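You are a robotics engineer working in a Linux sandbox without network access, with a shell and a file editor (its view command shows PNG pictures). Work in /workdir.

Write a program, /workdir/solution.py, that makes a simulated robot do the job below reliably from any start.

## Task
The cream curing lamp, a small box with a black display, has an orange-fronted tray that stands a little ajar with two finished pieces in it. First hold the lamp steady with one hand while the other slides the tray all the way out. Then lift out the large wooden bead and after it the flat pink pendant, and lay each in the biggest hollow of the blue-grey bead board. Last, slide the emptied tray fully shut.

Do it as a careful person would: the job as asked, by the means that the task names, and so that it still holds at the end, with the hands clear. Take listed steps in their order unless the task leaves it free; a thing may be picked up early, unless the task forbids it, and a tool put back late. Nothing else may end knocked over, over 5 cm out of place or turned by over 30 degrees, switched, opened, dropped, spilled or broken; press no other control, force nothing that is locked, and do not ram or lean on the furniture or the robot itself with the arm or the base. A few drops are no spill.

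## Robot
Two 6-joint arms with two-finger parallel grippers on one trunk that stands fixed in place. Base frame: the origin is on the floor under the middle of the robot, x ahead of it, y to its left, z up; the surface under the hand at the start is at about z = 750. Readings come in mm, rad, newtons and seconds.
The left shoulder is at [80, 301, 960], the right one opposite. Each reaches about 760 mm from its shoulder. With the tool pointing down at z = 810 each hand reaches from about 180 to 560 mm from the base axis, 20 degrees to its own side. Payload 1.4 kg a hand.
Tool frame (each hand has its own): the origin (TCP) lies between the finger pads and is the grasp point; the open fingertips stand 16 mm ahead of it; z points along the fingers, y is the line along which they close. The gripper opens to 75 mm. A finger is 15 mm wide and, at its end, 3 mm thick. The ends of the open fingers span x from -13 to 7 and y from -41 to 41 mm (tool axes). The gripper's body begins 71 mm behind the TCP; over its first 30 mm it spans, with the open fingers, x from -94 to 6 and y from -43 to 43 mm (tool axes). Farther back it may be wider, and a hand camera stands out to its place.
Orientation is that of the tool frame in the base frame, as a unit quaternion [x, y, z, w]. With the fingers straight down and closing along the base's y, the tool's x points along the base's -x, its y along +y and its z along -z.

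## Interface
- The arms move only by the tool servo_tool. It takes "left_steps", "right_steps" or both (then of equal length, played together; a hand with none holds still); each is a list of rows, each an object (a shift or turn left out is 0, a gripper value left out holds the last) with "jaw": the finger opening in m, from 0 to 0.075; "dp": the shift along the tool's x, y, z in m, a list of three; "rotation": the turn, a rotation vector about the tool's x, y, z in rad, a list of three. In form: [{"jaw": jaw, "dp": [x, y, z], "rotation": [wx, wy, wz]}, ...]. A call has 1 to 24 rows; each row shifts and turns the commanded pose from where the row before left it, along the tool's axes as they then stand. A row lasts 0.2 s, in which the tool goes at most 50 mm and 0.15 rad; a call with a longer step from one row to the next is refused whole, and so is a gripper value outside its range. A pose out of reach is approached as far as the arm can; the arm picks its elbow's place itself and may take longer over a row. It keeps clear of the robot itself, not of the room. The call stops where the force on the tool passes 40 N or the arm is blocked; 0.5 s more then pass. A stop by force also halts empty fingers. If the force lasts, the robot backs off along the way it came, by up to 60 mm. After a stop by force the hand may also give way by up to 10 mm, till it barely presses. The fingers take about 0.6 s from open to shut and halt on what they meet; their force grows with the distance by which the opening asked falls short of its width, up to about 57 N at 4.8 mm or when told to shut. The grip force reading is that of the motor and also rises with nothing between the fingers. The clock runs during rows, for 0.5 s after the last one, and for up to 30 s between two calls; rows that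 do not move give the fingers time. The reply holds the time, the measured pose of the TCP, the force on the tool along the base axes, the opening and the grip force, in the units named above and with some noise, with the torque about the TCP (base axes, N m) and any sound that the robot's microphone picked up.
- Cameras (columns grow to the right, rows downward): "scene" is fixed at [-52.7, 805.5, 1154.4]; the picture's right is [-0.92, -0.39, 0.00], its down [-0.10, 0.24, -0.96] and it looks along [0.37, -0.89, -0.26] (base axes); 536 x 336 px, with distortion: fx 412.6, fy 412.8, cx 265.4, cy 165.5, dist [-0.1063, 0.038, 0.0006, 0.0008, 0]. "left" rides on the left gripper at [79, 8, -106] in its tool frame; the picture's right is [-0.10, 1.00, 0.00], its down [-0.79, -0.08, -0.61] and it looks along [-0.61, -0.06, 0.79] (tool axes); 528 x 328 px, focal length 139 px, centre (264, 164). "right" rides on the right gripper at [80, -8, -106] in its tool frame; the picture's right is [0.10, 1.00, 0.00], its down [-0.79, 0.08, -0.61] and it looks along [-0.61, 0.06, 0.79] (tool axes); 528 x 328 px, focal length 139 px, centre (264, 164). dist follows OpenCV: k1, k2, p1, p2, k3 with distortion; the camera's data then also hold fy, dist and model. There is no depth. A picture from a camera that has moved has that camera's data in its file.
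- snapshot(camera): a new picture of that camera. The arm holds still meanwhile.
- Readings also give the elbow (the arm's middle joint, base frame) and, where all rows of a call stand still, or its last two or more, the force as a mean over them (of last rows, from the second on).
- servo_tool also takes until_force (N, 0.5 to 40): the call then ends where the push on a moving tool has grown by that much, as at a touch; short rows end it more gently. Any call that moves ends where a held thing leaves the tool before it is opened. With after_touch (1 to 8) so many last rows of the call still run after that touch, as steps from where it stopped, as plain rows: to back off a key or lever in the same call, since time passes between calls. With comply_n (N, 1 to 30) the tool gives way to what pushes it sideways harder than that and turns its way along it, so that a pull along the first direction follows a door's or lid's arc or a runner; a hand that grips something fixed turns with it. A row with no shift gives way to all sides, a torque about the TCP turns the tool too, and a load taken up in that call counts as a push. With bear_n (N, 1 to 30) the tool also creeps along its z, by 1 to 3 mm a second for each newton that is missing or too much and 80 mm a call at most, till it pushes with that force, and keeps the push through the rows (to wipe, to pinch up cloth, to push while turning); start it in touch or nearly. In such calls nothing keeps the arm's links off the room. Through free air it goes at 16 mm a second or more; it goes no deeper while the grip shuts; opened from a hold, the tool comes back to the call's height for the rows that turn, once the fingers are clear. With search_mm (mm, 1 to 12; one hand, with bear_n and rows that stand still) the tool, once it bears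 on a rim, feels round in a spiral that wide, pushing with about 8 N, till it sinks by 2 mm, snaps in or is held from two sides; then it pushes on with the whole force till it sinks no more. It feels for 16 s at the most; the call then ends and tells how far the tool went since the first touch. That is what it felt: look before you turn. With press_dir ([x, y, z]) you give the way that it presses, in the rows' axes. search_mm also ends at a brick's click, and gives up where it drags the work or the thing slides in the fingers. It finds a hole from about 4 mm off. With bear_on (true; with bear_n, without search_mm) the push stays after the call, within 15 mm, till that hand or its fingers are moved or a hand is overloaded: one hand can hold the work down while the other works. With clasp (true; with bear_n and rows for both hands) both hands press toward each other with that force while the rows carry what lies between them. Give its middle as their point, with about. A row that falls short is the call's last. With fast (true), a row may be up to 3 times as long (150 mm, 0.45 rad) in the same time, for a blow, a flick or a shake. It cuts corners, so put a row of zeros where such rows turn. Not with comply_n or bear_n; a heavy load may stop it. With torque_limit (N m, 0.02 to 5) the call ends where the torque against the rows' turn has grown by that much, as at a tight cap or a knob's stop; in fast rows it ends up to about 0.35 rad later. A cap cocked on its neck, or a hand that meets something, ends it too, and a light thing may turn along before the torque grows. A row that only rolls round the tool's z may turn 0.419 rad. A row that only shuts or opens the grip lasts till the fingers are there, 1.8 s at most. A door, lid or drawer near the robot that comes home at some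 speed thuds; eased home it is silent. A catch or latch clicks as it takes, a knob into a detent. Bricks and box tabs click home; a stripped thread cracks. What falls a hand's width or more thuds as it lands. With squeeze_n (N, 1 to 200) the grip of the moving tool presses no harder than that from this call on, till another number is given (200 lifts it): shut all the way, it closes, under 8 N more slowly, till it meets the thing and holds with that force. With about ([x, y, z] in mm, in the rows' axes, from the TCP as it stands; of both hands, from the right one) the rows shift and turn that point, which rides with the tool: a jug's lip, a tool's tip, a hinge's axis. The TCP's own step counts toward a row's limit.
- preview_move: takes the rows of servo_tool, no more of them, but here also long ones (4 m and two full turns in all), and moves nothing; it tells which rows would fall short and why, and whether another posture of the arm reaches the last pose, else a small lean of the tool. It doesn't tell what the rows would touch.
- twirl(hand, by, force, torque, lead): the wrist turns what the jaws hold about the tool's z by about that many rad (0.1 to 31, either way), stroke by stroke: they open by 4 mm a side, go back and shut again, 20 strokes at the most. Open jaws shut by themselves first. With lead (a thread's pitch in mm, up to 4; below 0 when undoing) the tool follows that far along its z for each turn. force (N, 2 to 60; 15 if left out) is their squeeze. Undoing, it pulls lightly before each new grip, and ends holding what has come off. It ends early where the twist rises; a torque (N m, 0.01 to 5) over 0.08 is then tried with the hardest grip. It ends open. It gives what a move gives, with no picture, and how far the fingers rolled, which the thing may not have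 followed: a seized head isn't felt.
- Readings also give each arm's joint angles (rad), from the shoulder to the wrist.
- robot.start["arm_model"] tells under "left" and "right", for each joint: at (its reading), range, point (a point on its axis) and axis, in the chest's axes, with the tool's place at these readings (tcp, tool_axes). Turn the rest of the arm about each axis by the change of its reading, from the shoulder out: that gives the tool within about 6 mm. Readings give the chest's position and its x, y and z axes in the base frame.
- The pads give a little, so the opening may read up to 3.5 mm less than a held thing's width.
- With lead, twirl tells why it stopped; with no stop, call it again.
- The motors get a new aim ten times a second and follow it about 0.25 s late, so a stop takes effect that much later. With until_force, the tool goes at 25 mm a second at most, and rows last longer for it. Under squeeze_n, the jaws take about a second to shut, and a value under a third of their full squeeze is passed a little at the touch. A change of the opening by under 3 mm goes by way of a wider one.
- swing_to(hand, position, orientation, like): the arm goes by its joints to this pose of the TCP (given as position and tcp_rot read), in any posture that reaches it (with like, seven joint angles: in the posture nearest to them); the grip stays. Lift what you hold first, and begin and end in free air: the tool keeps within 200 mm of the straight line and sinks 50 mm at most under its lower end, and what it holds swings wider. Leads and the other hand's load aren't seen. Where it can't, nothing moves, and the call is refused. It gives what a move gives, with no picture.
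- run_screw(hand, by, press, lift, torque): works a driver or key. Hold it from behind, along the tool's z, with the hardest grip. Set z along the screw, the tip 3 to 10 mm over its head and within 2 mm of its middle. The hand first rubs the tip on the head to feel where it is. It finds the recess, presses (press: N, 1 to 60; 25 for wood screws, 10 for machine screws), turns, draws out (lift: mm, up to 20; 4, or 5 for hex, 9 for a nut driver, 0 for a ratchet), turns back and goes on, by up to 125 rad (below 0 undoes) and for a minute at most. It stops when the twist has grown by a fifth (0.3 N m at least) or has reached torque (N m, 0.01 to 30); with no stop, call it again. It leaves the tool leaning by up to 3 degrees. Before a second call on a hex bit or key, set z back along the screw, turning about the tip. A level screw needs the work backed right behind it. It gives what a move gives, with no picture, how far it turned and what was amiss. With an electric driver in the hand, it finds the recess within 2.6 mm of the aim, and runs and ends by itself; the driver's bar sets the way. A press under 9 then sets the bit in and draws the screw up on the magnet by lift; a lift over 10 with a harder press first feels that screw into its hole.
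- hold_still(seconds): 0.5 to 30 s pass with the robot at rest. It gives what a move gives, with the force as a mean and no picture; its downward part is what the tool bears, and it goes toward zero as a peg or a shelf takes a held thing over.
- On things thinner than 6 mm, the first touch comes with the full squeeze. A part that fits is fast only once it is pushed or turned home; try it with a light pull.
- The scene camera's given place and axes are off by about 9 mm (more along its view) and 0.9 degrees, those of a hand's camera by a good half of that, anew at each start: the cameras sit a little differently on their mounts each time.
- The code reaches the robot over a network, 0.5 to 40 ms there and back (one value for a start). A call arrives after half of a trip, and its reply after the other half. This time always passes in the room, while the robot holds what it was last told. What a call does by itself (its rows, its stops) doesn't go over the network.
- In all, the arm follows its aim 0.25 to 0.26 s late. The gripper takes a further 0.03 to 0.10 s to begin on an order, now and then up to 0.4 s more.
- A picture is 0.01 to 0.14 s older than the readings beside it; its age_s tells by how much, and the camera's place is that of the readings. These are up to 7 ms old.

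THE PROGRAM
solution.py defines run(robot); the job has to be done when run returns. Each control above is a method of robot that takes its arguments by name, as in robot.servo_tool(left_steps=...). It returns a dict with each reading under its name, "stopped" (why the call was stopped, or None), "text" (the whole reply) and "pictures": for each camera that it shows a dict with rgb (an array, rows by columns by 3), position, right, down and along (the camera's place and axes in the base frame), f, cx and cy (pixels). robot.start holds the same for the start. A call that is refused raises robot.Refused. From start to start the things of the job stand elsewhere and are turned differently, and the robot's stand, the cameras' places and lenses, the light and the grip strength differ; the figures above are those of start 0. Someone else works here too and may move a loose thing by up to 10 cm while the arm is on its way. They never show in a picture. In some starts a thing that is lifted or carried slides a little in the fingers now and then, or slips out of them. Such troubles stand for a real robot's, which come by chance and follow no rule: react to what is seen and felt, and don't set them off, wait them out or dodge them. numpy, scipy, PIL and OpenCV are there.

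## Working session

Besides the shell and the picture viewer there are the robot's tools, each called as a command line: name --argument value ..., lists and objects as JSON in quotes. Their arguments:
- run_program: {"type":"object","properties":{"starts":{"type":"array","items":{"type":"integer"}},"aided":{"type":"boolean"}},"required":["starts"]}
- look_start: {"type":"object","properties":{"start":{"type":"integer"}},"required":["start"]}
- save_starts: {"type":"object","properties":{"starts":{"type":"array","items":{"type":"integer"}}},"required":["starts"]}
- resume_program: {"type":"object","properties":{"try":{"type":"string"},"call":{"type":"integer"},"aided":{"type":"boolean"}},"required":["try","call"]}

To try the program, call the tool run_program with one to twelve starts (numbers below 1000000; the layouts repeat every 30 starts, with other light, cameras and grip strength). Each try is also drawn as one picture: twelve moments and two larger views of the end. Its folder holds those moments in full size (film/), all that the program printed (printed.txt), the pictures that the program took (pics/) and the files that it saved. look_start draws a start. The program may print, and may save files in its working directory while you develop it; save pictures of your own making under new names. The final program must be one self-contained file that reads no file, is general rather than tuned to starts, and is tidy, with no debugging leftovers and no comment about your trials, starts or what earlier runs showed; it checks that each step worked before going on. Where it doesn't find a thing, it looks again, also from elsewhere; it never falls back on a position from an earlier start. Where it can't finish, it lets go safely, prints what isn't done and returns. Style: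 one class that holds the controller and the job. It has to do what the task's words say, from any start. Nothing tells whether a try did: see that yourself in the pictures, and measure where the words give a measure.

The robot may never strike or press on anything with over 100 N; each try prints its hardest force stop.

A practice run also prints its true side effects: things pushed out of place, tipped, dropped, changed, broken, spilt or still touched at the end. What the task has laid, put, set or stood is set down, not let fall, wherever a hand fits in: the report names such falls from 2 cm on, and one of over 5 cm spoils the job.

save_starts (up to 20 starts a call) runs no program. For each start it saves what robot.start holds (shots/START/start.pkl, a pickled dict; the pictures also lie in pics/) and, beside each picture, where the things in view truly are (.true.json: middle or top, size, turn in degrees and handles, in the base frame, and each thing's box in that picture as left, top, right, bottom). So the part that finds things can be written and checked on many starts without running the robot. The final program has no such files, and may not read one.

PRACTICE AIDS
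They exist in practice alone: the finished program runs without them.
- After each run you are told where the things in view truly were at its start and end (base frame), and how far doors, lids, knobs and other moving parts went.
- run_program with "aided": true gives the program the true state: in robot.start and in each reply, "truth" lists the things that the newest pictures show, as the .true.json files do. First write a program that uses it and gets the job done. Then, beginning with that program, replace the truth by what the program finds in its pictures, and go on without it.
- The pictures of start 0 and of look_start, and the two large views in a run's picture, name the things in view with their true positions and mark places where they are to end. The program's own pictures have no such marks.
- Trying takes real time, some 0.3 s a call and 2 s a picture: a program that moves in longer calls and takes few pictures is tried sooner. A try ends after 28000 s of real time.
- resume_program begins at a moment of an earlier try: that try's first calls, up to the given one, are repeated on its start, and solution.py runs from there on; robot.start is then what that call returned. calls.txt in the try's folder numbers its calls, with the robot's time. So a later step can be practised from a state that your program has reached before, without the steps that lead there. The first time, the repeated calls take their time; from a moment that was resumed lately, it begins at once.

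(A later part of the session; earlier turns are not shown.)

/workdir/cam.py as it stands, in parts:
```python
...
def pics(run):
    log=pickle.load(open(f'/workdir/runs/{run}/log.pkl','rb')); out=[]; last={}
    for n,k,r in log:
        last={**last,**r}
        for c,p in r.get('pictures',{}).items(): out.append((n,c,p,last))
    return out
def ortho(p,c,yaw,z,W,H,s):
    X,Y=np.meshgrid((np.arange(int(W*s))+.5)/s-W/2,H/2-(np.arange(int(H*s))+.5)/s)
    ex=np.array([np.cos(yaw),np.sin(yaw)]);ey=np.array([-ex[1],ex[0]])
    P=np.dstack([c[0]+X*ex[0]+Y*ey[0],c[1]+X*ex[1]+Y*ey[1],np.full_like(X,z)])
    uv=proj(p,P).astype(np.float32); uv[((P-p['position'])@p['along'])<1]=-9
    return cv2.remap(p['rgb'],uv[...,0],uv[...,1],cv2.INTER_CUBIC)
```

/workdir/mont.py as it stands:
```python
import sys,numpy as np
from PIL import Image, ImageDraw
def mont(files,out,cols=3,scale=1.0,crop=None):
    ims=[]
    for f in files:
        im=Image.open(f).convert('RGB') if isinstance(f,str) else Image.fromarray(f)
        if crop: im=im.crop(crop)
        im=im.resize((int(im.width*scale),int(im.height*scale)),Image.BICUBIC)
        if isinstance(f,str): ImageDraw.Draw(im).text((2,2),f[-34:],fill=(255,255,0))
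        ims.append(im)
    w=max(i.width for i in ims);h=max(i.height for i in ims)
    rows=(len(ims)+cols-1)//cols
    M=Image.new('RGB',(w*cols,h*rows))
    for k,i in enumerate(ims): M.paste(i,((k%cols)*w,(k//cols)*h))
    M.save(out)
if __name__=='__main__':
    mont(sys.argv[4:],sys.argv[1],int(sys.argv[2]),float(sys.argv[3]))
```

run_program --starts '[2,4,6,9,15,20]' --aided true

```text
start 2: the program ran to its end; ended at 35 s after 48 calls; force stops 0; side effects: none; picture: runs/006_start2/film.png
truly, at the start (base frame, mm): uv resin lamp middle [336.0, 67.0, 790.0], turned -148.0 degrees; uv lamp tray middle [314.0, 102.0, 768.0], slid to 20.0 (shut 0.0, open 95.0); large wooden bead middle [332.0, 114.0, 771.0], turned -148.0 degrees; near bead board big well top [518.0, -226.0, 754.0], turned -162.0 degrees; resin pendant middle [304.0, 90.0, 766.0], turned -148.0 degrees; uv lamp start key middle [286.0, 71.0, 829.0], slid to -0.0 (shut 0.0, open 2.0); uv resin lamp plug middle [412.0, -35.0, 771.0], turned -79.0 degrees; uv resin lamp cord middle [417.0, -22.0, 775.0]; clear elastic spool middle [405.0, -196.0, 770.0], turned -163.0 degrees; near bead board middle [504.0, -183.0, 757.0], turned -162.0 degrees; metal bangle middle [575.0, 210.0, 753.0], turned -90.0 degrees; resin pendant middle [563.0, 304.0, 752.0], turned -60.0 degrees; white triangle scoop middle [581.0, -114.0, 770.0], turned 44.0 degrees; resin pendant middle [573.0, 339.0, 752.0], turned -85.0 degrees
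truly, at the end (base frame, mm): uv resin lamp middle [336.0, 67.0, 790.0], turned -148.0 degrees; uv lamp tray middle [314.0, 102.0, 768.0], slid to 20.0 (shut 0.0, open 95.0); near bead board big well top [518.0, -226.0, 754.0], turned -162.0 degrees; near bead board middle [504.0, -183.0, 757.0], turned -162.0 degrees; white triangle scoop middle [581.0, -114.0, 770.0], turned 44.0 degrees; clear elastic spool middle [405.0, -196.0, 770.0], turned -163.0 degrees; clear elastic cord middle [391.0, -175.0, 766.0]; pouch drawstring middle [631.0, -333.0, 753.0]; hair claw jaw middle [576.0, -376.0, 767.0], turned to -0.0 degrees (shut 0.0, open 38.0); orange segment hair claw middle [577.0, -373.0, 757.0], turned -90.0 degrees; cotton drawstring pouch middle [585.0, -383.0, 752.0], its own corners [[524.0, -336.0, 756.0], [526.0, -434.0, 756.0], [637.0, -434.0, 750.0], [642.0, -345.0, 752.0]], 100% lying open; uv resin lamp plug middle [412.0, -35.0, 771.0], turned -79.0 degrees; uv resin lamp cord middle [417.0, -22.0, 775.0]; uv lamp start key middle [286.0, 71.0, 829.0], slid to -0.0 (shut 0.0, open 2.0); lid middle [555.0, -525.0, 815.0], turned -90.0 degrees; jar of blue pony beads middle [555.0, -525.0, 784.0], turned -90.0 degrees
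truly, parts that move: uv lamp tray slides from 0 (shut) to 95 (open) mm: 20 at the start, 20 to 20 on the way, 20 at the end; uv lamp start key slides from 0 (shut) to 2 (open) mm: -0 at the start, -0 to -0 on the way, -0 at the end; hair claw jaw turns from 0 (shut) to 38 (open) degrees: -0 at the start, -0 to -0 on the way, -0 at the end; cleaner start key slides from 0 (shut) to 2 (open) mm: -0 at the start, -0 to -0 on the way, -0 at the end
left 7
right 5
right 5

start 4: the program ran to its end; ended at 33 s after 48 calls; force stops 0; side effects: none; picture: runs/006_start4/film.png
truly, at the start (base frame, mm): uv resin lamp middle [346.0, -50.0, 790.0], turned -147.0 degrees; uv lamp tray middle [324.0, -14.0, 768.0], slid to 20.0 (shut 0.0, open 95.0); large wooden bead middle [342.0, -2.0, 771.0], turned -147.0 degrees; near bead board big well top [274.0, -318.0, 754.0], turned -2.0 degrees; resin pendant middle [314.0, -27.0, 766.0], turned -147.0 degrees; uv lamp start key middle [297.0, -46.0, 829.0], slid to -0.0 (shut 0.0, open 2.0); uv resin lamp cord middle [465.0, -81.0, 774.0]; near bead board middle [272.0, -363.0, 757.0], turned -2.0 degrees; clear elastic spool middle [370.0, -385.0, 770.0], turned -3.0 degrees; uv resin lamp plug middle [537.0, -84.0, 771.0], turned -136.0 degrees; white triangle scoop middle [176.0, -402.0, 770.0], turned -156.0 degrees; metal bangle middle [555.0, -187.0, 753.0], turned -135.0 degrees; resin pendant middle [613.0, -112.0, 752.0], turned -105.0 degrees; resin pendant middle [645.0, -95.0, 752.0], turned -130.0 degrees; cleaner start key middle [660.0, -295.0, 801.0], slid to -0.0 (shut 0.0, open 2.0); pouch drawstring middle [211.0, -611.0, 753.0]
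truly, at the end (base frame, mm): uv resin lamp middle [346.0, -50.0, 790.0], turned -147.0 degrees; uv lamp tray middle [324.0, -14.0, 768.0], slid to 20.0 (shut 0.0, open 95.0); large wooden bead middle [342.0, -2.0, 771.0], turned -147.0 degrees; near bead board big well top [274.0, -318.0, 754.0], turned -2.0 degrees; resin pendant middle [314.0, -27.0, 766.0], turned -147.0 degrees; near bead board middle [272.0, -363.0, 757.0], turned -2.0 degrees; clear elastic spool middle [370.0, -385.0, 770.0], turned -3.0 degrees; white triangle scoop middle [176.0, -402.0, 770.0], turned -156.0 degrees; uv lamp start key middle [297.0, -46.0, 829.0], slid to -0.0 (shut 0.0, open 2.0); stray pony bead middle [484.0, -202.0, 752.0], turned -135.0 degrees; uv resin lamp cord middle [465.0, -81.0, 774.0]; metal bangle middle [555.0, -187.0, 753.0], turned -135.0 degrees; hair claw jaw middle [142.0, -602.0, 767.0], turned to -0.0 degrees (shut 0.0, open 38.0); cotton drawstring pouch middle [143.0, -614.0, 752.0], its own corners [[133.0, -537.0, 756.0], [65.0, -608.0, 756.0], [144.0, -687.0, 750.0], [211.0, -627.0, 752.0]], 100% lying open; uv resin lamp plug middle [537.0, -84.0, 771.0], turned -136.0 degrees; cleaner start key middle [660.0, -295.0, 801.0], slid to -0.0 (shut 0.0, open 2.0)
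truly, parts that move: uv lamp tray slides from 0 (shut) to 95 (open) mm: 20 at the start, 20 to 20 on the way, 20 at the end; uv lamp start key slides from 0 (shut) to 2 (open) mm: -0 at the start, -0 to -0 on the way, -0 at the end; cleaner start key slides from 0 (shut) to 2 (open) mm: -0 at the start, -0 to -0 on the way, -0 at the end; tweezer arm turns from 0 (shut) to 8 (open) degrees: -0 at the start, -0 to -0 on the way, -0 at the end; hair claw jaw turns from 0 (shut) to 38 (open) degrees: -0 at the start, -0 to -0 on the way, -0 at the end
left 7
right 5
right 5

start 6: the program ran to its end; ended at 34 s after 48 calls; force stops 0; side effects: none; picture: runs/006_start6/film.png
truly, at the start (base frame, mm): uv resin lamp middle [383.0, 171.0, 790.0], turned -4.0 degrees; uv lamp tray middle [380.0, 129.0, 768.0], slid to 20.0 (shut 0.0, open 95.0); large wooden bead middle [358.0, 131.0, 771.0], turned -4.0 degrees; near bead board big well top [443.0, -68.0, 754.0], turned 23.0 degrees; resin pendant middle [395.0, 133.0, 766.0], turned -4.0 degrees; uv lamp start key middle [420.0, 138.0, 829.0], slid to -0.0 (shut 0.0, open 2.0); uv resin lamp cord middle [346.0, 287.0, 769.0]; white triangle scoop middle [391.0, -185.0, 770.0], turned -130.0 degrees; uv resin lamp plug middle [440.0, 320.0, 771.0], turned -90.0 degrees; near bead board middle [461.0, -109.0, 757.0], turned 23.0 degrees; metal bangle middle [525.0, 260.0, 753.0], turned -90.0 degrees; clear elastic spool middle [558.0, -87.0, 770.0], turned 23.0 degrees; resin pendant middle [513.0, 355.0, 752.0], turned -60.0 degrees; resin pendant middle [523.0, 389.0, 752.0], turned -85.0 degrees; hair claw jaw middle [526.0, -326.0, 767.0], turned to -0.0 degrees (shut 0.0, open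 38.0); orange segment hair claw middle [527.0, -323.0, 757.0], turned -90.0 degrees
truly, at the end (base frame, mm): uv resin lamp middle [383.0, 171.0, 790.0], turned -4.0 degrees; uv lamp tray middle [380.0, 129.0, 768.0], slid to 20.0 (shut 0.0, open 95.0); near bead board big well top [443.0, -68.0, 754.0], turned 23.0 degrees; near bead board middle [461.0, -109.0, 757.0], turned 23.0 degrees; clear elastic spool middle [558.0, -87.0, 770.0], turned 23.0 degrees; white triangle scoop middle [391.0, -185.0, 770.0], turned -130.0 degrees; uv resin lamp cord middle [346.0, 287.0, 769.0]; uv lamp start key middle [420.0, 138.0, 829.0], slid to -0.0 (shut 0.0, open 2.0); uv resin lamp plug middle [440.0, 320.0, 771.0], turned -90.0 degrees; pouch drawstring middle [581.0, -283.0, 753.0]; cotton drawstring pouch middle [535.0, -333.0, 752.0], its own corners [[474.0, -286.0, 756.0], [476.0, -384.0, 756.0], [587.0, -384.0, 750.0], [592.0, -295.0, 752.0]], 100% lying open; resin pendant middle [513.0, 355.0, 752.0], turned -60.0 degrees; resin pendant middle [523.0, 389.0, 752.0], turned -85.0 degrees; acrylic heart bead middle [749.0, -95.0, 757.0], turned -70.0 degrees; metal bangle middle [525.0, 260.0, 753.0], turned -90.0 degrees; long steel tweezers middle [800.0, -51.0, 780.0], turned 47.0 degrees
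truly, parts that move: uv lamp tray slides from 0 (shut) to 95 (open) mm: 20 at the start, 20 to 20 on the way, 20 at the end; uv lamp start key slides from 0 (shut) to 2 (open) mm: -0 at the start, -0 to -0 on the way, -0 at the end; hair claw jaw turns from 0 (shut) to 38 (open) degrees: -0 at the start, -0 to -0 on the way, -0 at the end; cleaner start key slides from 0 (shut) to 2 (open) mm: -0 at the start, -0 to -0 on the way, -0 at the end; cleaner lid turns from 0 (shut) to 102 (open) degrees: -0 at the start, -0 to -0 on the way, -0 at the end
left 7
right 5
right 5

start 9: the program ran to its end; ended at 36 s after 48 calls; force stops 0; side effects: none; picture: runs/006_start9/film.png
truly, at the start (base frame, mm): uv resin lamp middle [294.0, 137.0, 790.0], turned -5.0 degrees; uv lamp tray middle [290.0, 95.0, 768.0], slid to 20.1 (shut 0.0, open 95.0); large wooden bead middle [268.0, 96.0, 771.0], turned -4.0 degrees; near bead board big well top [439.0, -104.0, 754.0], turned 14.0 degrees; resin pendant middle [306.0, 99.0, 766.0], turned -4.0 degrees; uv lamp start key middle [331.0, 103.0, 829.0], slid to -0.0 (shut 0.0, open 2.0); white triangle scoop middle [369.0, -211.0, 770.0], turned -140.0 degrees; uv resin lamp cord middle [324.0, 265.0, 761.0]; near bead board middle [450.0, -147.0, 757.0], turned 14.0 degrees; uv resin lamp plug middle [434.0, 316.0, 771.0], turned -91.0 degrees; clear elastic spool middle [550.0, -141.0, 770.0], turned 14.0 degrees; metal bangle middle [525.0, 260.0, 753.0], turned -90.0 degrees; hair claw jaw middle [526.0, -326.0, 767.0], turned to -0.0 degrees (shut 0.0, open 38.0); resin pendant middle [513.0, 354.0, 752.0], turned -60.0 degrees; orange segment hair claw middle [527.0, -323.0, 757.0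], turned -90.0 degrees; cotton drawstring pouch middle [535.0, -333.0, 752.0], its own corners [[474.0, -286.0, 756.0], [476.0, -384.0, 756.0], [587.0, -384.0, 750.0], [592.0, -295.0, 752.0]], 100% lying open
truly, at the end (base frame, mm): uv resin lamp middle [294.0, 137.0, 790.0], turned -5.0 degrees; uv lamp tray middle [290.0, 95.0, 768.0], slid to 20.1 (shut 0.0, open 95.0); large wooden bead middle [268.0, 96.0, 771.0], turned -4.0 degrees; near bead board big well top [439.0, -104.0, 754.0], turned 14.0 degrees; resin pendant middle [306.0, 99.0, 766.0], turned -4.0 degrees; near bead board middle [450.0, -147.0, 757.0], turned 14.0 degrees; clear elastic spool middle [550.0, -141.0, 770.0], turned 14.0 degrees; clear elastic cord middle [562.0, -162.0, 766.0]; white triangle scoop middle [369.0, -211.0, 770.0], turned -140.0 degrees; uv lamp start key middle [331.0, 103.0, 829.0], slid to -0.0 (shut 0.0, open 2.0); uv resin lamp cord middle [324.0, 265.0, 761.0]; uv resin lamp plug middle [434.0, 316.0, 771.0], turned -91.0 degrees; pouch drawstring middle [581.0, -283.0, 753.0]; hair claw jaw middle [526.0, -326.0, 767.0], turned to -0.0 degrees (shut 0.0, open 38.0); enamel heart bead middle [708.0, -96.0, 756.0], turned -100.0 degrees; cotton drawstring pouch middle [535.0, -333.0, 752.0], its own corners [[474.0, -286.0, 756.0], [476.0, -384.0, 756.0], [587.0, -384.0, 750.0], [592.0, -295.0, 752.0]], 100% lying open
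truly, parts that move: uv lamp tray slides from 0 (shut) to 95 (open) mm: 20.1 at the start, 20.1 to 20.1 on the way, 20.1 at the end; uv lamp start key slides from 0 (shut) to 2 (open) mm: -0 at the start, -0 to -0 on the way, -0 at the end; hair claw jaw turns from 0 (shut) to 38 (open) degrees: -0 at the start, -0 to -0 on the way, -0 at the end; cleaner start key slides from 0 (shut) to 2 (open) mm: -0 at the start, -0 to -0 on the way, -0 at the end
left 7
right 5
right 5

start 15: the program ran to its end; ended at 32 s after 48 calls; force stops 0; side effects: none; picture: runs/006_start15/film.png
truly, at the start (base frame, mm): uv resin lamp middle [288.0, 51.0, 790.0], turned 173.0 degrees; uv lamp tray middle [293.0, 93.0, 768.0], slid to 20.1 (shut 0.0, open 95.0); large wooden bead middle [315.0, 90.0, 771.0], turned 172.0 degrees; near bead board big well top [457.0, -191.0, 754.0], turned -173.0 degrees; resin pendant middle [278.0, 89.0, 766.0], turned 172.0 degrees; uv resin lamp plug middle [382.0, -6.0, 778.0], turned -103.0 degrees; clear elastic spool middle [352.0, -140.0, 770.0], turned -173.0 degrees; uv resin lamp cord middle [359.0, -25.0, 763.0]; uv lamp start key middle [252.0, 86.0, 829.0], slid to -0.0 (shut 0.0, open 2.0); near bead board middle [452.0, -146.0, 757.0], turned -173.0 degrees; white triangle scoop middle [540.0, -92.0, 770.0], turned 33.0 degrees; metal bangle middle [525.0, 260.0, 753.0], turned -90.0 degrees; hair claw jaw middle [526.0, -326.0, 767.0], turned to -0.0 degrees (shut 0.0, open 38.0); resin pendant middle [513.0, 355.0, 752.0], turned -60.0 degrees; orange segment hair claw middle [527.0, -323.0, 757.0], turned -90.0 degrees; pouch drawstring middle [581.0, -283.0, 753.0]
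truly, at the end (base frame, mm): uv resin lamp middle [288.0, 51.0, 790.0], turned 173.0 degrees; uv lamp tray middle [293.0, 93.0, 768.0], slid to 20.1 (shut 0.0, open 95.0); large wooden bead middle [315.0, 90.0, 771.0], turned 172.0 degrees; near bead board big well top [457.0, -191.0, 754.0], turned -173.0 degrees; resin pendant middle [278.0, 89.0, 766.0], turned 172.0 degrees; near bead board middle [452.0, -146.0, 757.0], turned -173.0 degrees; white triangle scoop middle [540.0, -92.0, 770.0], turned 33.0 degrees; clear elastic spool middle [352.0, -140.0, 770.0], turned -173.0 degrees; uv resin lamp plug middle [382.0, -6.0, 778.0], turned -103.0 degrees; hair claw jaw middle [526.0, -326.0, 767.0], turned to -0.0 degrees (shut 0.0, open 38.0); pouch drawstring middle [581.0, -283.0, 753.0]; uv resin lamp cord middle [359.0, -25.0, 763.0]; orange segment hair claw middle [527.0, -323.0, 757.0], turned -90.0 degrees; cotton drawstring pouch middle [535.0, -333.0, 752.0], its own corners [[474.0, -286.0, 756.0], [476.0, -384.0, 756.0], [587.0, -384.0, 750.0], [592.0, -295.0, 752.0]], 100% lying open; pouch drawstring middle [571.0, -396.0, 752.0]; uv lamp start key middle [252.0, 86.0, 829.0], slid to -0.0 (shut 0.0, open 2.0)
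truly, parts that move: uv lamp tray slides from 0 (shut) to 95 (open) mm: 20.1 at the start, 20.1 to 20.1 on the way, 20.1 at the end; uv lamp start key slides from 0 (shut) to 2 (open) mm: -0 at the start, -0 to -0 on the way, -0 at the end; hair claw jaw turns from 0 (shut) to 38 (open) degrees: -0 at the start, -0 to -0 on the way, -0 at the end; cleaner start key slides from 0 (shut) to 2 (open) mm: -0 at the start, -0 to -0 on the way, -0 at the end
left 7
right 5
right 5

start 20: the program ran to its end; ended at 34 s after 48 calls; force stops 0; side effects: none; picture: runs/006_start20/film.png
truly, at the start (base frame, mm): uv resin lamp middle [330.0, -59.0, 790.0], turned 159.0 degrees; uv lamp tray middle [345.0, -20.0, 768.0], slid to 20.0 (shut 0.0, open 95.0); large wooden bead middle [366.0, -27.0, 771.0], turned 159.0 degrees; near bead board big well top [307.0, -316.0, 754.0], turned -34.0 degrees; resin pendant middle [329.0, -19.0, 766.0], turned 159.0 degrees; uv lamp start key middle [303.0, -17.0, 829.0], slid to -0.0 (shut 0.0, open 2.0); uv resin lamp plug middle [301.0, -185.0, 771.0], turned -125.0 degrees; uv resin lamp cord middle [313.0, -179.0, 774.0]; near bead board middle [282.0, -353.0, 757.0], turned -34.0 degrees; white triangle scoop middle [180.0, -336.0, 770.0], turned 172.0 degrees; clear elastic spool middle [354.0, -423.0, 770.0], turned -34.0 degrees; metal bangle middle [555.0, -117.0, 753.0], turned -135.0 degrees; cleaner start key middle [660.0, -224.0, 801.0], slid to -0.0 (shut 0.0, open 2.0); pouch drawstring middle [211.0, -540.0, 753.0]; long steel tweezers middle [530.0, -531.0, 780.0], turned 2.0 degrees; hair claw jaw middle [142.0, -532.0, 767.0], turned to -0.0 degrees (shut 0.0, open 38.0)
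truly, at the end (base frame, mm): uv resin lamp middle [330.0, -59.0, 790.0], turned 159.0 degrees; uv lamp tray middle [345.0, -20.0, 768.0], slid to 20.0 (shut 0.0, open 95.0); large wooden bead middle [366.0, -27.0, 771.0], turned 159.0 degrees; near bead board big well top [307.0, -316.0, 754.0], turned -34.0 degrees; resin pendant middle [329.0, -19.0, 766.0], turned 159.0 degrees; near bead board middle [282.0, -353.0, 757.0], turned -34.0 degrees; uv resin lamp plug middle [301.0, -185.0, 771.0], turned -125.0 degrees; clear elastic spool middle [354.0, -423.0, 770.0], turned -34.0 degrees; uv resin lamp cord middle [313.0, -179.0, 774.0]; white triangle scoop middle [180.0, -336.0, 770.0], turned 172.0 degrees; pouch drawstring middle [211.0, -540.0, 753.0]; hair claw jaw middle [142.0, -532.0, 767.0], turned to -0.0 degrees (shut 0.0, open 38.0); uv lamp start key middle [303.0, -17.0, 829.0], slid to -0.0 (shut 0.0, open 2.0); orange segment hair claw middle [144.0, -530.0, 757.0], turned -135.0 degrees; cotton drawstring pouch middle [143.0, -543.0, 752.0], its own corners [[133.0, -467.0, 756.0], [65.0, -538.0, 756.0], [144.0, -616.0, 750.0], [211.0, -556.0, 752.0]], 100% lying open; long steel tweezers middle [530.0, -531.0, 780.0], turned 2.0 degrees
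truly, parts that move: uv lamp tray slides from 0 (shut) to 95 (open) mm: 20 at the start, 20 to 20 on the way, 20 at the end; uv lamp start key slides from 0 (shut) to 2 (open) mm: -0 at the start, -0 to -0 on the way, -0 at the end; cleaner start key slides from 0 (shut) to 2 (open) mm: -0 at the start, -0 to -0 on the way, -0 at the end; hair claw jaw turns from 0 (shut) to 38 (open) degrees: -0 at the start, -0 to -0 on the way, -0 at the end; cleaner lid turns from 0 (shut) to 102 (open) degrees: -0 at the start, -0 to -0 on the way, -0 at the end
left 7
right 5
right 5
```

```bash
cd /workdir; cat > fit.py <<'E'
from cam import *
from scipy.ndimage import map_coordinates, gaussian_filter1d
def T_(R,t):
    M=np.eye(4);M[:3,:3]=R;M[:3,3]=t;return M
def rv(w): return Rot.from_rotvec(w).as_matrix()
def campose(p):
    R=Rot.from_matrix(np.c_[p['right'],p['down'],p['along']]).as_matrix(); return T_(R,p['position'])
def ap(M,P): return P@M[:3,:3].T+M[:3,3]
def pin(p,Q): return Q[...,:2]/np.maximum(Q[...,2:],1)*p['f']+[p['cx'],p['cy']]
OFF=0.5
def chans(p):
    if 'ch' not in p:
        im=p['rgb'].astype(np.float32); s=im.sum(2)+30
        p['ch']={'dark':-im.mean(2)/255,'orange':(im[...,0]-im[...,1])/255,'warm':(im[...,0]-im[...,2])/255}
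    return p['ch']
def line(a,b,inw,n):
    a=np.array(a,float);b=np.array(b,float);t=(np.arange(n)+.5)/n
    return np.hstack([a+t[:,None]*(b-a),np.tile((b-a)/np.linalg.norm(b-a),(n,1)),np.tile(inw,(n,1))])
def rect(x0,x1,y0,y1,z,r,nx,ny):
    return np.vstack([line((x0+r,y0,z),(x1-r,y0,z),(0,1,0),nx),line((x0+r,y1,z),(x1-r,y1,z),(0,-1,0),nx),line((x0,y0+r,z),(x0,y1-r,z),(1,0,0),ny),line((x1,y0+r,z),(x1,y1-r,z),(-1,0,0),ny)])
def circ(x,y,z,r,n):
    a=np.arange(n)*2*np.pi/n;c,s,o=np.cos(a),np.sin(a),0*a
    return np.c_[x+r*c,y+r*s,z+o,-s,c,o,-c,-s,o]
def measure(p,M,E,ch,reach,first=False):
    """M: model->camera. returns target uv, normal, weight"""
    uv=pin(p,ap(M,E[:,:3])); t=pin(p,ap(M,E[:,:3]+E[:,3:6]*.1))-uv; d=pin(p,ap(M,E[:,:3]+E[:,6:9]*.1))-uv
    n=np.c_[-t[:,1],t[:,0]]; n/=np.linalg.norm(n,axis=1)[:,None]+1e-12; n*=np.sign((n*d).sum(1))[:,None]
    s=np.arange(-reach-1.5,reach+1.51,.5); tt=np.c_[-n[:,1],n[:,0]]
    G=0
    for k in(-.8,0,.8):
        X=uv[:,None]+s[None,:,None]*n[:,None]+k*tt[:,None]-OFF
        G=G+map_coordinates(chans(p)[ch],[X[...,1],X[...,0]],order=1,mode='nearest')/3
    g=gaussian_filter1d(G,1.0,axis=1,order=1)*2
    w=g*np.exp(-.5*(s/reach)**2); w[:,:3]=w[:,-3:]=-9
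    w[:,1:-1][(g[:,1:-1]<g[:,:-2])|(g[:,1:-1]<g[:,2:])]=-9
    i=w.argmax(1).clip(1,len(s)-2);r=np.arange(len(E));a,b,c=g[r,i-1],g[r,i],g[r,i+1]
    o=s[i]+.5*np.clip(.5*(a-c)/np.minimum(a-2*b+c,-1e-9),-1,1)
    H,W=p['rgb'].shape[:2]
    ok=(w.max(1)>0.01)&(uv[:,0]>3)&(uv[:,0]<W-3)&(uv[:,1]>3)&(uv[:,1]<H-3)&(ap(M,E[:,:3])[:,2]>10)
    return uv+o[:,None]*n,n,np.where(ok,b,0)
E
cat > t.py <<'E'
from fit import *
from mont import mont
# look at best-resolved views of details
P=pics('004_start0')+pics('005_start27')
ims=[]
for i,c,yaw,z,W,H in [(9,[414,198],-105,829,170,140),(7,[414,198],-105,829,170,140)]:
    ims.append(ortho(P[i][2],c,np.radians(yaw),z,W,H,4.5))
Q=pics('006_start6')
for i in (19,20):
    ims.append(ortho(Q[i][2],[461,-109],np.radians(23),765,306,252,2.5))
mont(ims,'/tmp/m.png',2)
E
python3 t.py
```

```text
(no output)
```

View /tmp/m.png

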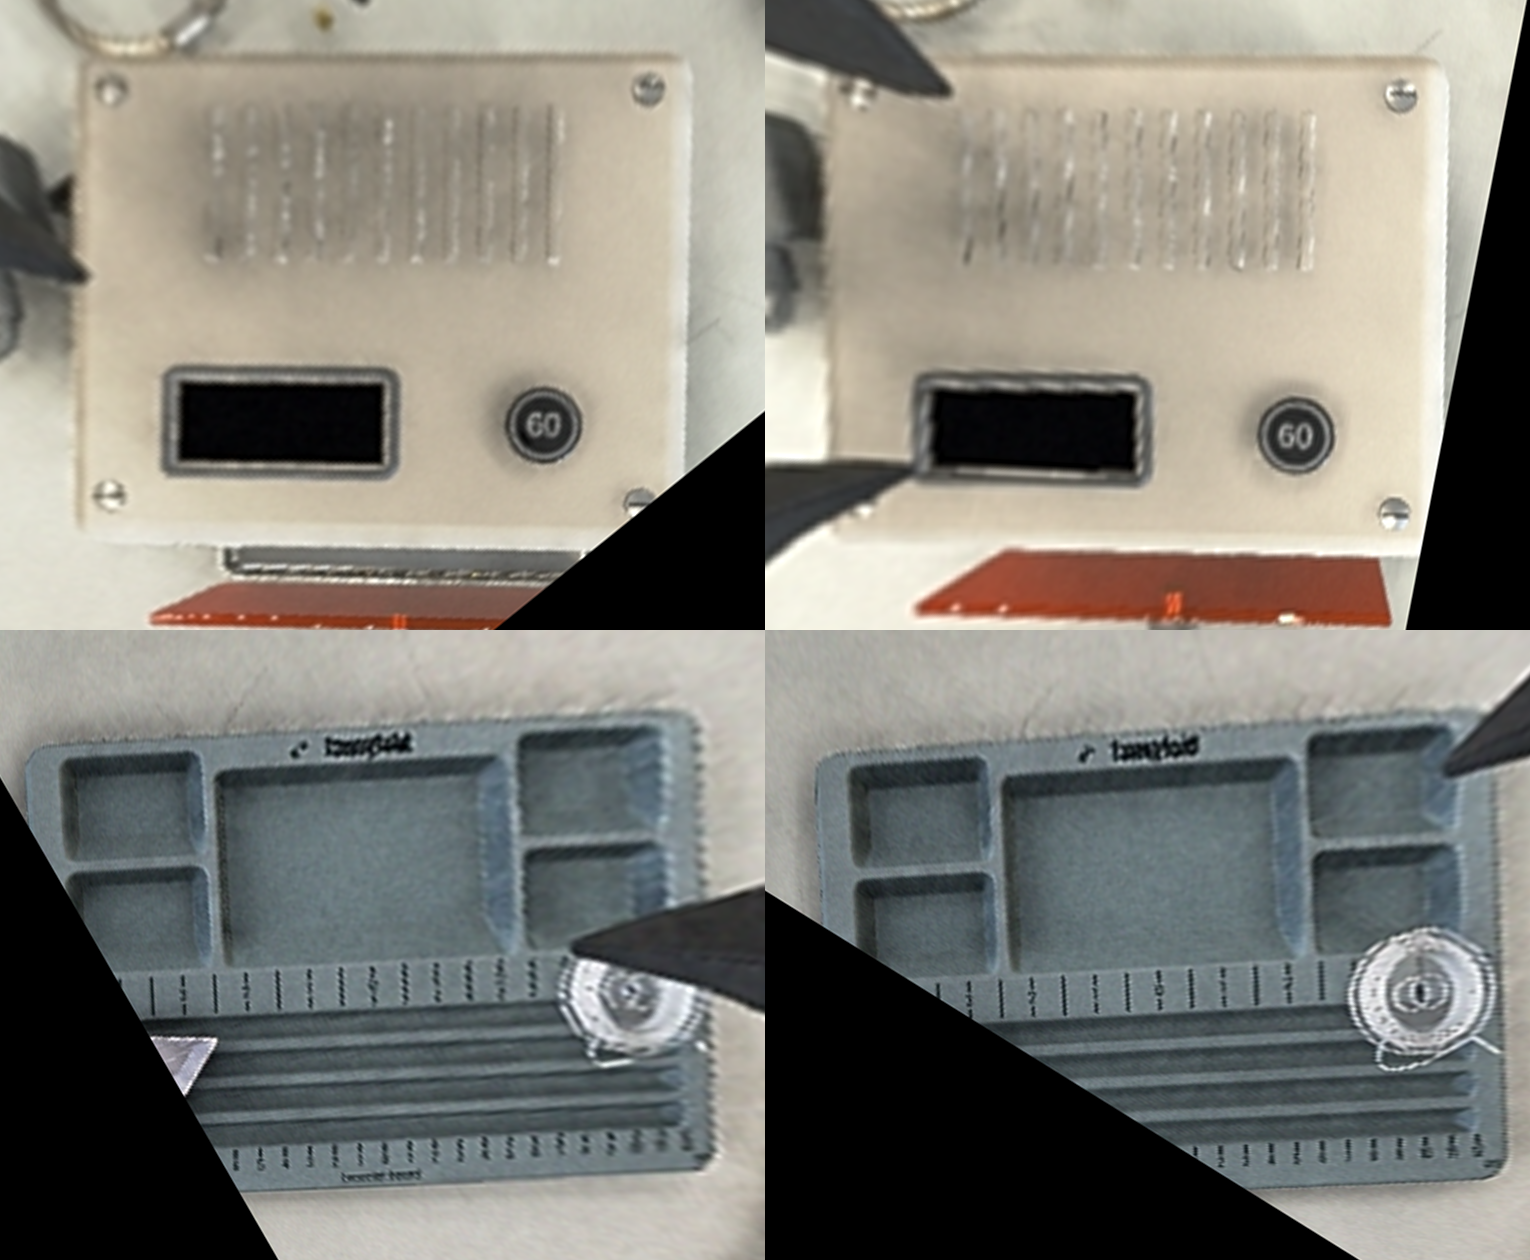

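```bash
cd /workdir; cat > ba.py <<'E'
from fit import *
import glob,os,sys
from mont import mont
TOP=79.
P0=dict(bx0=-48,bx1=5,by0=-41,by1=-17,bz=TOP,ix0=-44.5,ix1=1.5,iy0=-37.5,iy1=-20.5,iz=TOP,kr=8.7,kz=TOP,sx=61,sy=47,sr=3.5,sz=TOP,px=62,py0=-56,py1=-59,pz0=8,pz1=60,ox=69,oy=54,oz=77)
def boxsil(lo,hi,eye,n=8,sel=None):
    lo=np.array(lo,float);hi=np.array(hi,float);c=(lo+hi)/2;out=[];used=[]
    for a in range(3):
        b,d=(a+1)%3,(a+2)%3
        for sb in(0,1):
            for sd in(0,1):
                vb=eye[b]>hi[b] if sb else eye[b]<lo[b]; vd=eye[d]>hi[d] if sd else eye[d]<lo[d]
                if (vb!=vd and hi[a]-lo[a]>10) if sel is None else (a,sb,sd) in sel:
                    p=np.zeros(3);p[b]=(hi if sb else lo)[b];p[d]=(hi if sd else lo)[d];q=p.copy();p[a]=lo[a]+2;q[a]=hi[a]-2
                    inw=c-(p+q)/2; out.append(line(p,q,inw/np.linalg.norm(inw),16 if a==0 else 7)); used.append((a,sb,sd))
    return np.vstack(out),used
def hidden(P,eye,lo,hi):
    d=eye-P; t0=(np.array(lo)-P)/d;t1=(np.array(hi)-P)/d
    a=np.minimum(t0,t1).max(1);b=np.maximum(t0,t1).min(1)
    return (a<b)&(b>0.01)
def model(q,now,eye,sel=None):
    pan,sel=boxsil((-q['px'],q['py1']-now,q['pz0']),(q['px'],q['py0']-now,q['pz1']),eye,sel=sel)
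    G=[('dark',rect(q['bx0'],q['bx1'],q['by0'],q['by1'],q['bz'],3,12,5)),('dark',rect(q['ix0'],q['ix1'],q['iy0'],q['iy1'],q['iz'],2,12,4)),('dark',circ(40,-30,q['kz'],q['kr'],16)),
       ('dark',np.vstack([circ(a*q['sx'],b*q['sy'],q['sz'],q['sr'],8) for a in(-1,1) for b in(-1,1)])),('orange',pan),('warm',rect(-q['ox'],q['ox'],-q['oy'],q['oy'],q['oz'],8,10,8))]
    return G,sel
def gripmask(p):
    m=np.zeros(p['rgb'].shape[:2],np.uint8); cv2.fillPoly(m,[np.array([[222,138],[308,138],[385,215],[350,328],[180,328],[145,215]])],1); return m
def coarse(p,L):
    best=(-9,)
    tp=np.zeros((48,62),np.float32); X,Y=np.meshgrid((np.arange(62)+.5)*2-62,48-(np.arange(48)+.5)*2)
    tp[(X>-47)&(X<4)&(Y>-40)&(Y<-18)]=1; tp[np.hypot(X-40,Y+30)<8.5]=.7; tp=cv2.GaussianBlur(tp,(0,0),1)
    yaw=np.arctan2(L[1,0],L[0,0])
    for dy in np.radians(np.arange(-8,9,2)):
      for dz in(-10,0,10):
        o=-ortho(p,L[:2,3],yaw+dy,829+dz,184,156,.5).astype(np.float32).mean(2)
        r=cv2.matchTemplate(o,tp,cv2.TM_CCOEFF_NORMED);_,v,_,l=cv2.minMaxLoc(r)
        if v>best[0]: R=rv([0,0,yaw+dy]);best=(v,T_(R,L[:3,3]+R@[(l[0]-15)*2,-(l[1]-15)*2,dz]))
    return best
def solve(p,M,q,now,M0,reaches=(4,3,2,1.5,1.5),wts=(1,.6,1,.6,1,0.3)):
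    for reach in reaches:
        eye=np.linalg.inv(M)[:3,3]; G,sel=model(q,now,eye); obs=[]
        for k,(ch,E) in enumerate(G):
            uv,n,w=measure(p,M,E,ch,reach if k not in(0,1) or reach>2 else min(reach,1.2))
            u=pin(p,ap(M,E[:,:3])).astype(int).clip(0,[527,327]); w=np.minimum(w/0.05,1)*wts[k]*(gripmask(p)[u[:,1],u[:,0]]==0)
            if k==4:
                w=w*~hidden(E[:,:3],eye,(-70,-55,0),(70,55,79))*~hidden(E[:,:3],eye,(-56,-55-now,10),(56,40-now,19))
            obs.append((uv,n,w,np.full(len(w),k)))
        uv,n,w,kind=[np.concatenate(x) for x in zip(*obs)]; P=np.vstack([E[:,:3] for _,E in G])
        for it in range(6):
            r,J=lin(p,M,P,uv,n); ww=w/(1+(r/(reach*.4))**2)/.5**2
            D=M0@np.linalg.inv(M); e=np.r_[Rot.from_matrix(D[:3,:3]).as_rotvec(),D[:3,3]]; W=np.diag(1/np.r_[[.07]*3,[15]*3]**2)
            H=J.T@(J*ww[:,None])+W; d=np.linalg.solve(H,J.T@(ww*r)+W@e); M=T_(rv(d[:3]),d[3:])@M
    return M,(uv,n,ww,kind,sel,eye,r,w),H
def lin(p,M,P,uv,n):
    Q=ap(M,P); x=Q[:,:2]/Q[:,2:]; r=((uv-pin(p,Q))*n).sum(1)
    g=np.c_[n,-(n*x).sum(1)]*p['f']/Q[:,2:]
    return r,np.c_[np.cross(Q,g),g]
def data():
    out=[]
    for run in ['004_start0','005_start27']+[os.path.basename(f) for f in sorted(glob.glob('runs/006*'))]:
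        PP=pics(run); L=[t for t in PP[0][3]['truth'] if t['name']=='uv resin lamp'][0]; L=T_(rv([0,0,np.radians(L['yaw'])]),L['centre'][:2]+[750])
        for i,(n,c,p,r) in enumerate(PP[3:]):
            if c=='scene': continue
            tr=[t for t in r['truth'] if t['name']=='uv lamp tray']
            M=np.linalg.inv(campose(p))@L; Q=ap(M,np.array([[-20,-30,79.],[40,-30,79]])); u=pin(p,Q)
            if not tr or np.linalg.norm(Q,axis=1).max()>260 or (u<8).any() or (u>[520,320]).any() or gripmask(p)[u[:,1].astype(int),u[:,0].astype(int)].any(): continue
            v,L2=coarse(p,L)
            if v>.6: out.append(dict(run=run,i=i+3,c=c,p=p,r=r,L=L,M0=M,M=np.linalg.inv(campose(p))@L2,now=tr[0]['now'],v=v))
    return out
def draw(d,q,s=3):
    p=d['p'];G,_=model(q,d['now'],np.linalg.inv(d['M'])[:3,3]); u=pin(p,ap(d['M'],np.vstack([E[:,:3] for _,E in G]))); c=pin(p,ap(d['M'],np.array([0,-20,70.]))).astype(int)
    im=cv2.resize(p['rgb'],None,fx=s,fy=s,interpolation=cv2.INTER_CUBIC)
    for x,w in zip(u,d['o'][7]): cv2.circle(im,(int(x[0]*s),int(x[1]*s)),1,(0,255,0) if w>0 else (255,0,255),-1)
    return cv2.getRectSubPix(im,(520,420),(float(c[0]*s),float(c[1]*s)))
if __name__=='__main__':
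    D=data(); print(len(D)); q=dict(P0); keys=[k for k in q if k!='bz']
    for it in range(10):
        A=np.zeros((len(keys),)*2);b=np.zeros(len(keys))
        for d in D:
            d['M'],d['o'],H=solve(d['p'],d['M'],q,d['now'],d['M0'],(4,3,2,1.5) if it<3 else (1.5,))
            uv,n,ww,kind,sel,eye,r,w=d['o']; f=lambda q:np.vstack([E[:,:3] for _,E in model(q,d['now'],eye,sel)[0]])
            r,J=lin(d['p'],d['M'],f(q),uv,n); K=np.stack([(r-lin(d['p'],d['M'],f({**q,k:q[k]+.1}),uv,n)[0])/.1 for k in keys],1)
            X=K.T@(J*ww[:,None]); A+=K.T@(K*ww[:,None])-X@np.linalg.solve(H,X.T); b+=K.T@(ww*r)
        dq=np.linalg.solve(A+np.eye(len(keys))*1,b)
        for k,x in zip(keys,dq): q[k]+=1.5*x
    print({k:round(float(v),2) for k,v in q.items()})
    for k in range(6):
        r=np.concatenate([d['o'][6][(d['o'][3]==k)&(d['o'][7]>0)] for d in D]); print(k,len(r),np.median(np.abs(r)).round(2))
    pickle.dump((D,q),open('/tmp/ba.pkl','wb'))
    mont([draw(d,q) for d in D[::len(D)//9][:9]],'/tmp/m.png',3)
E
time python3 ba.py
```

```text
90
{'bx0': -50.35, 'bx1': 6.39, 'by0': -43.34, 'by1': -16.54, 'bz': 79.0, 'ix0': -46.37, 'ix1': 2.33, 'iy0': -39.27, 'iy1': -20.73, 'iz': 78.75, 'kr': 9.16, 'kz': 80.04, 'sx': 63.05, 'sy': 47.98, 'sr': 3.9, 'sz': 78.73, 'px': 64.21, 'py0': -60.84, 'py1': -64.16, 'pz0': 11.79, 'pz1': 57.08, 'ox': 70.45, 'oy': 54.94, 'oz': 79.45}
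0 2731 0.1
1 2508 0.14
2 1310 0.15
3 1653 0.22
4 2683 0.11
5 1091 0.59
real	0m23.829s
user	0m23.192s
sys	0m0.746s
```

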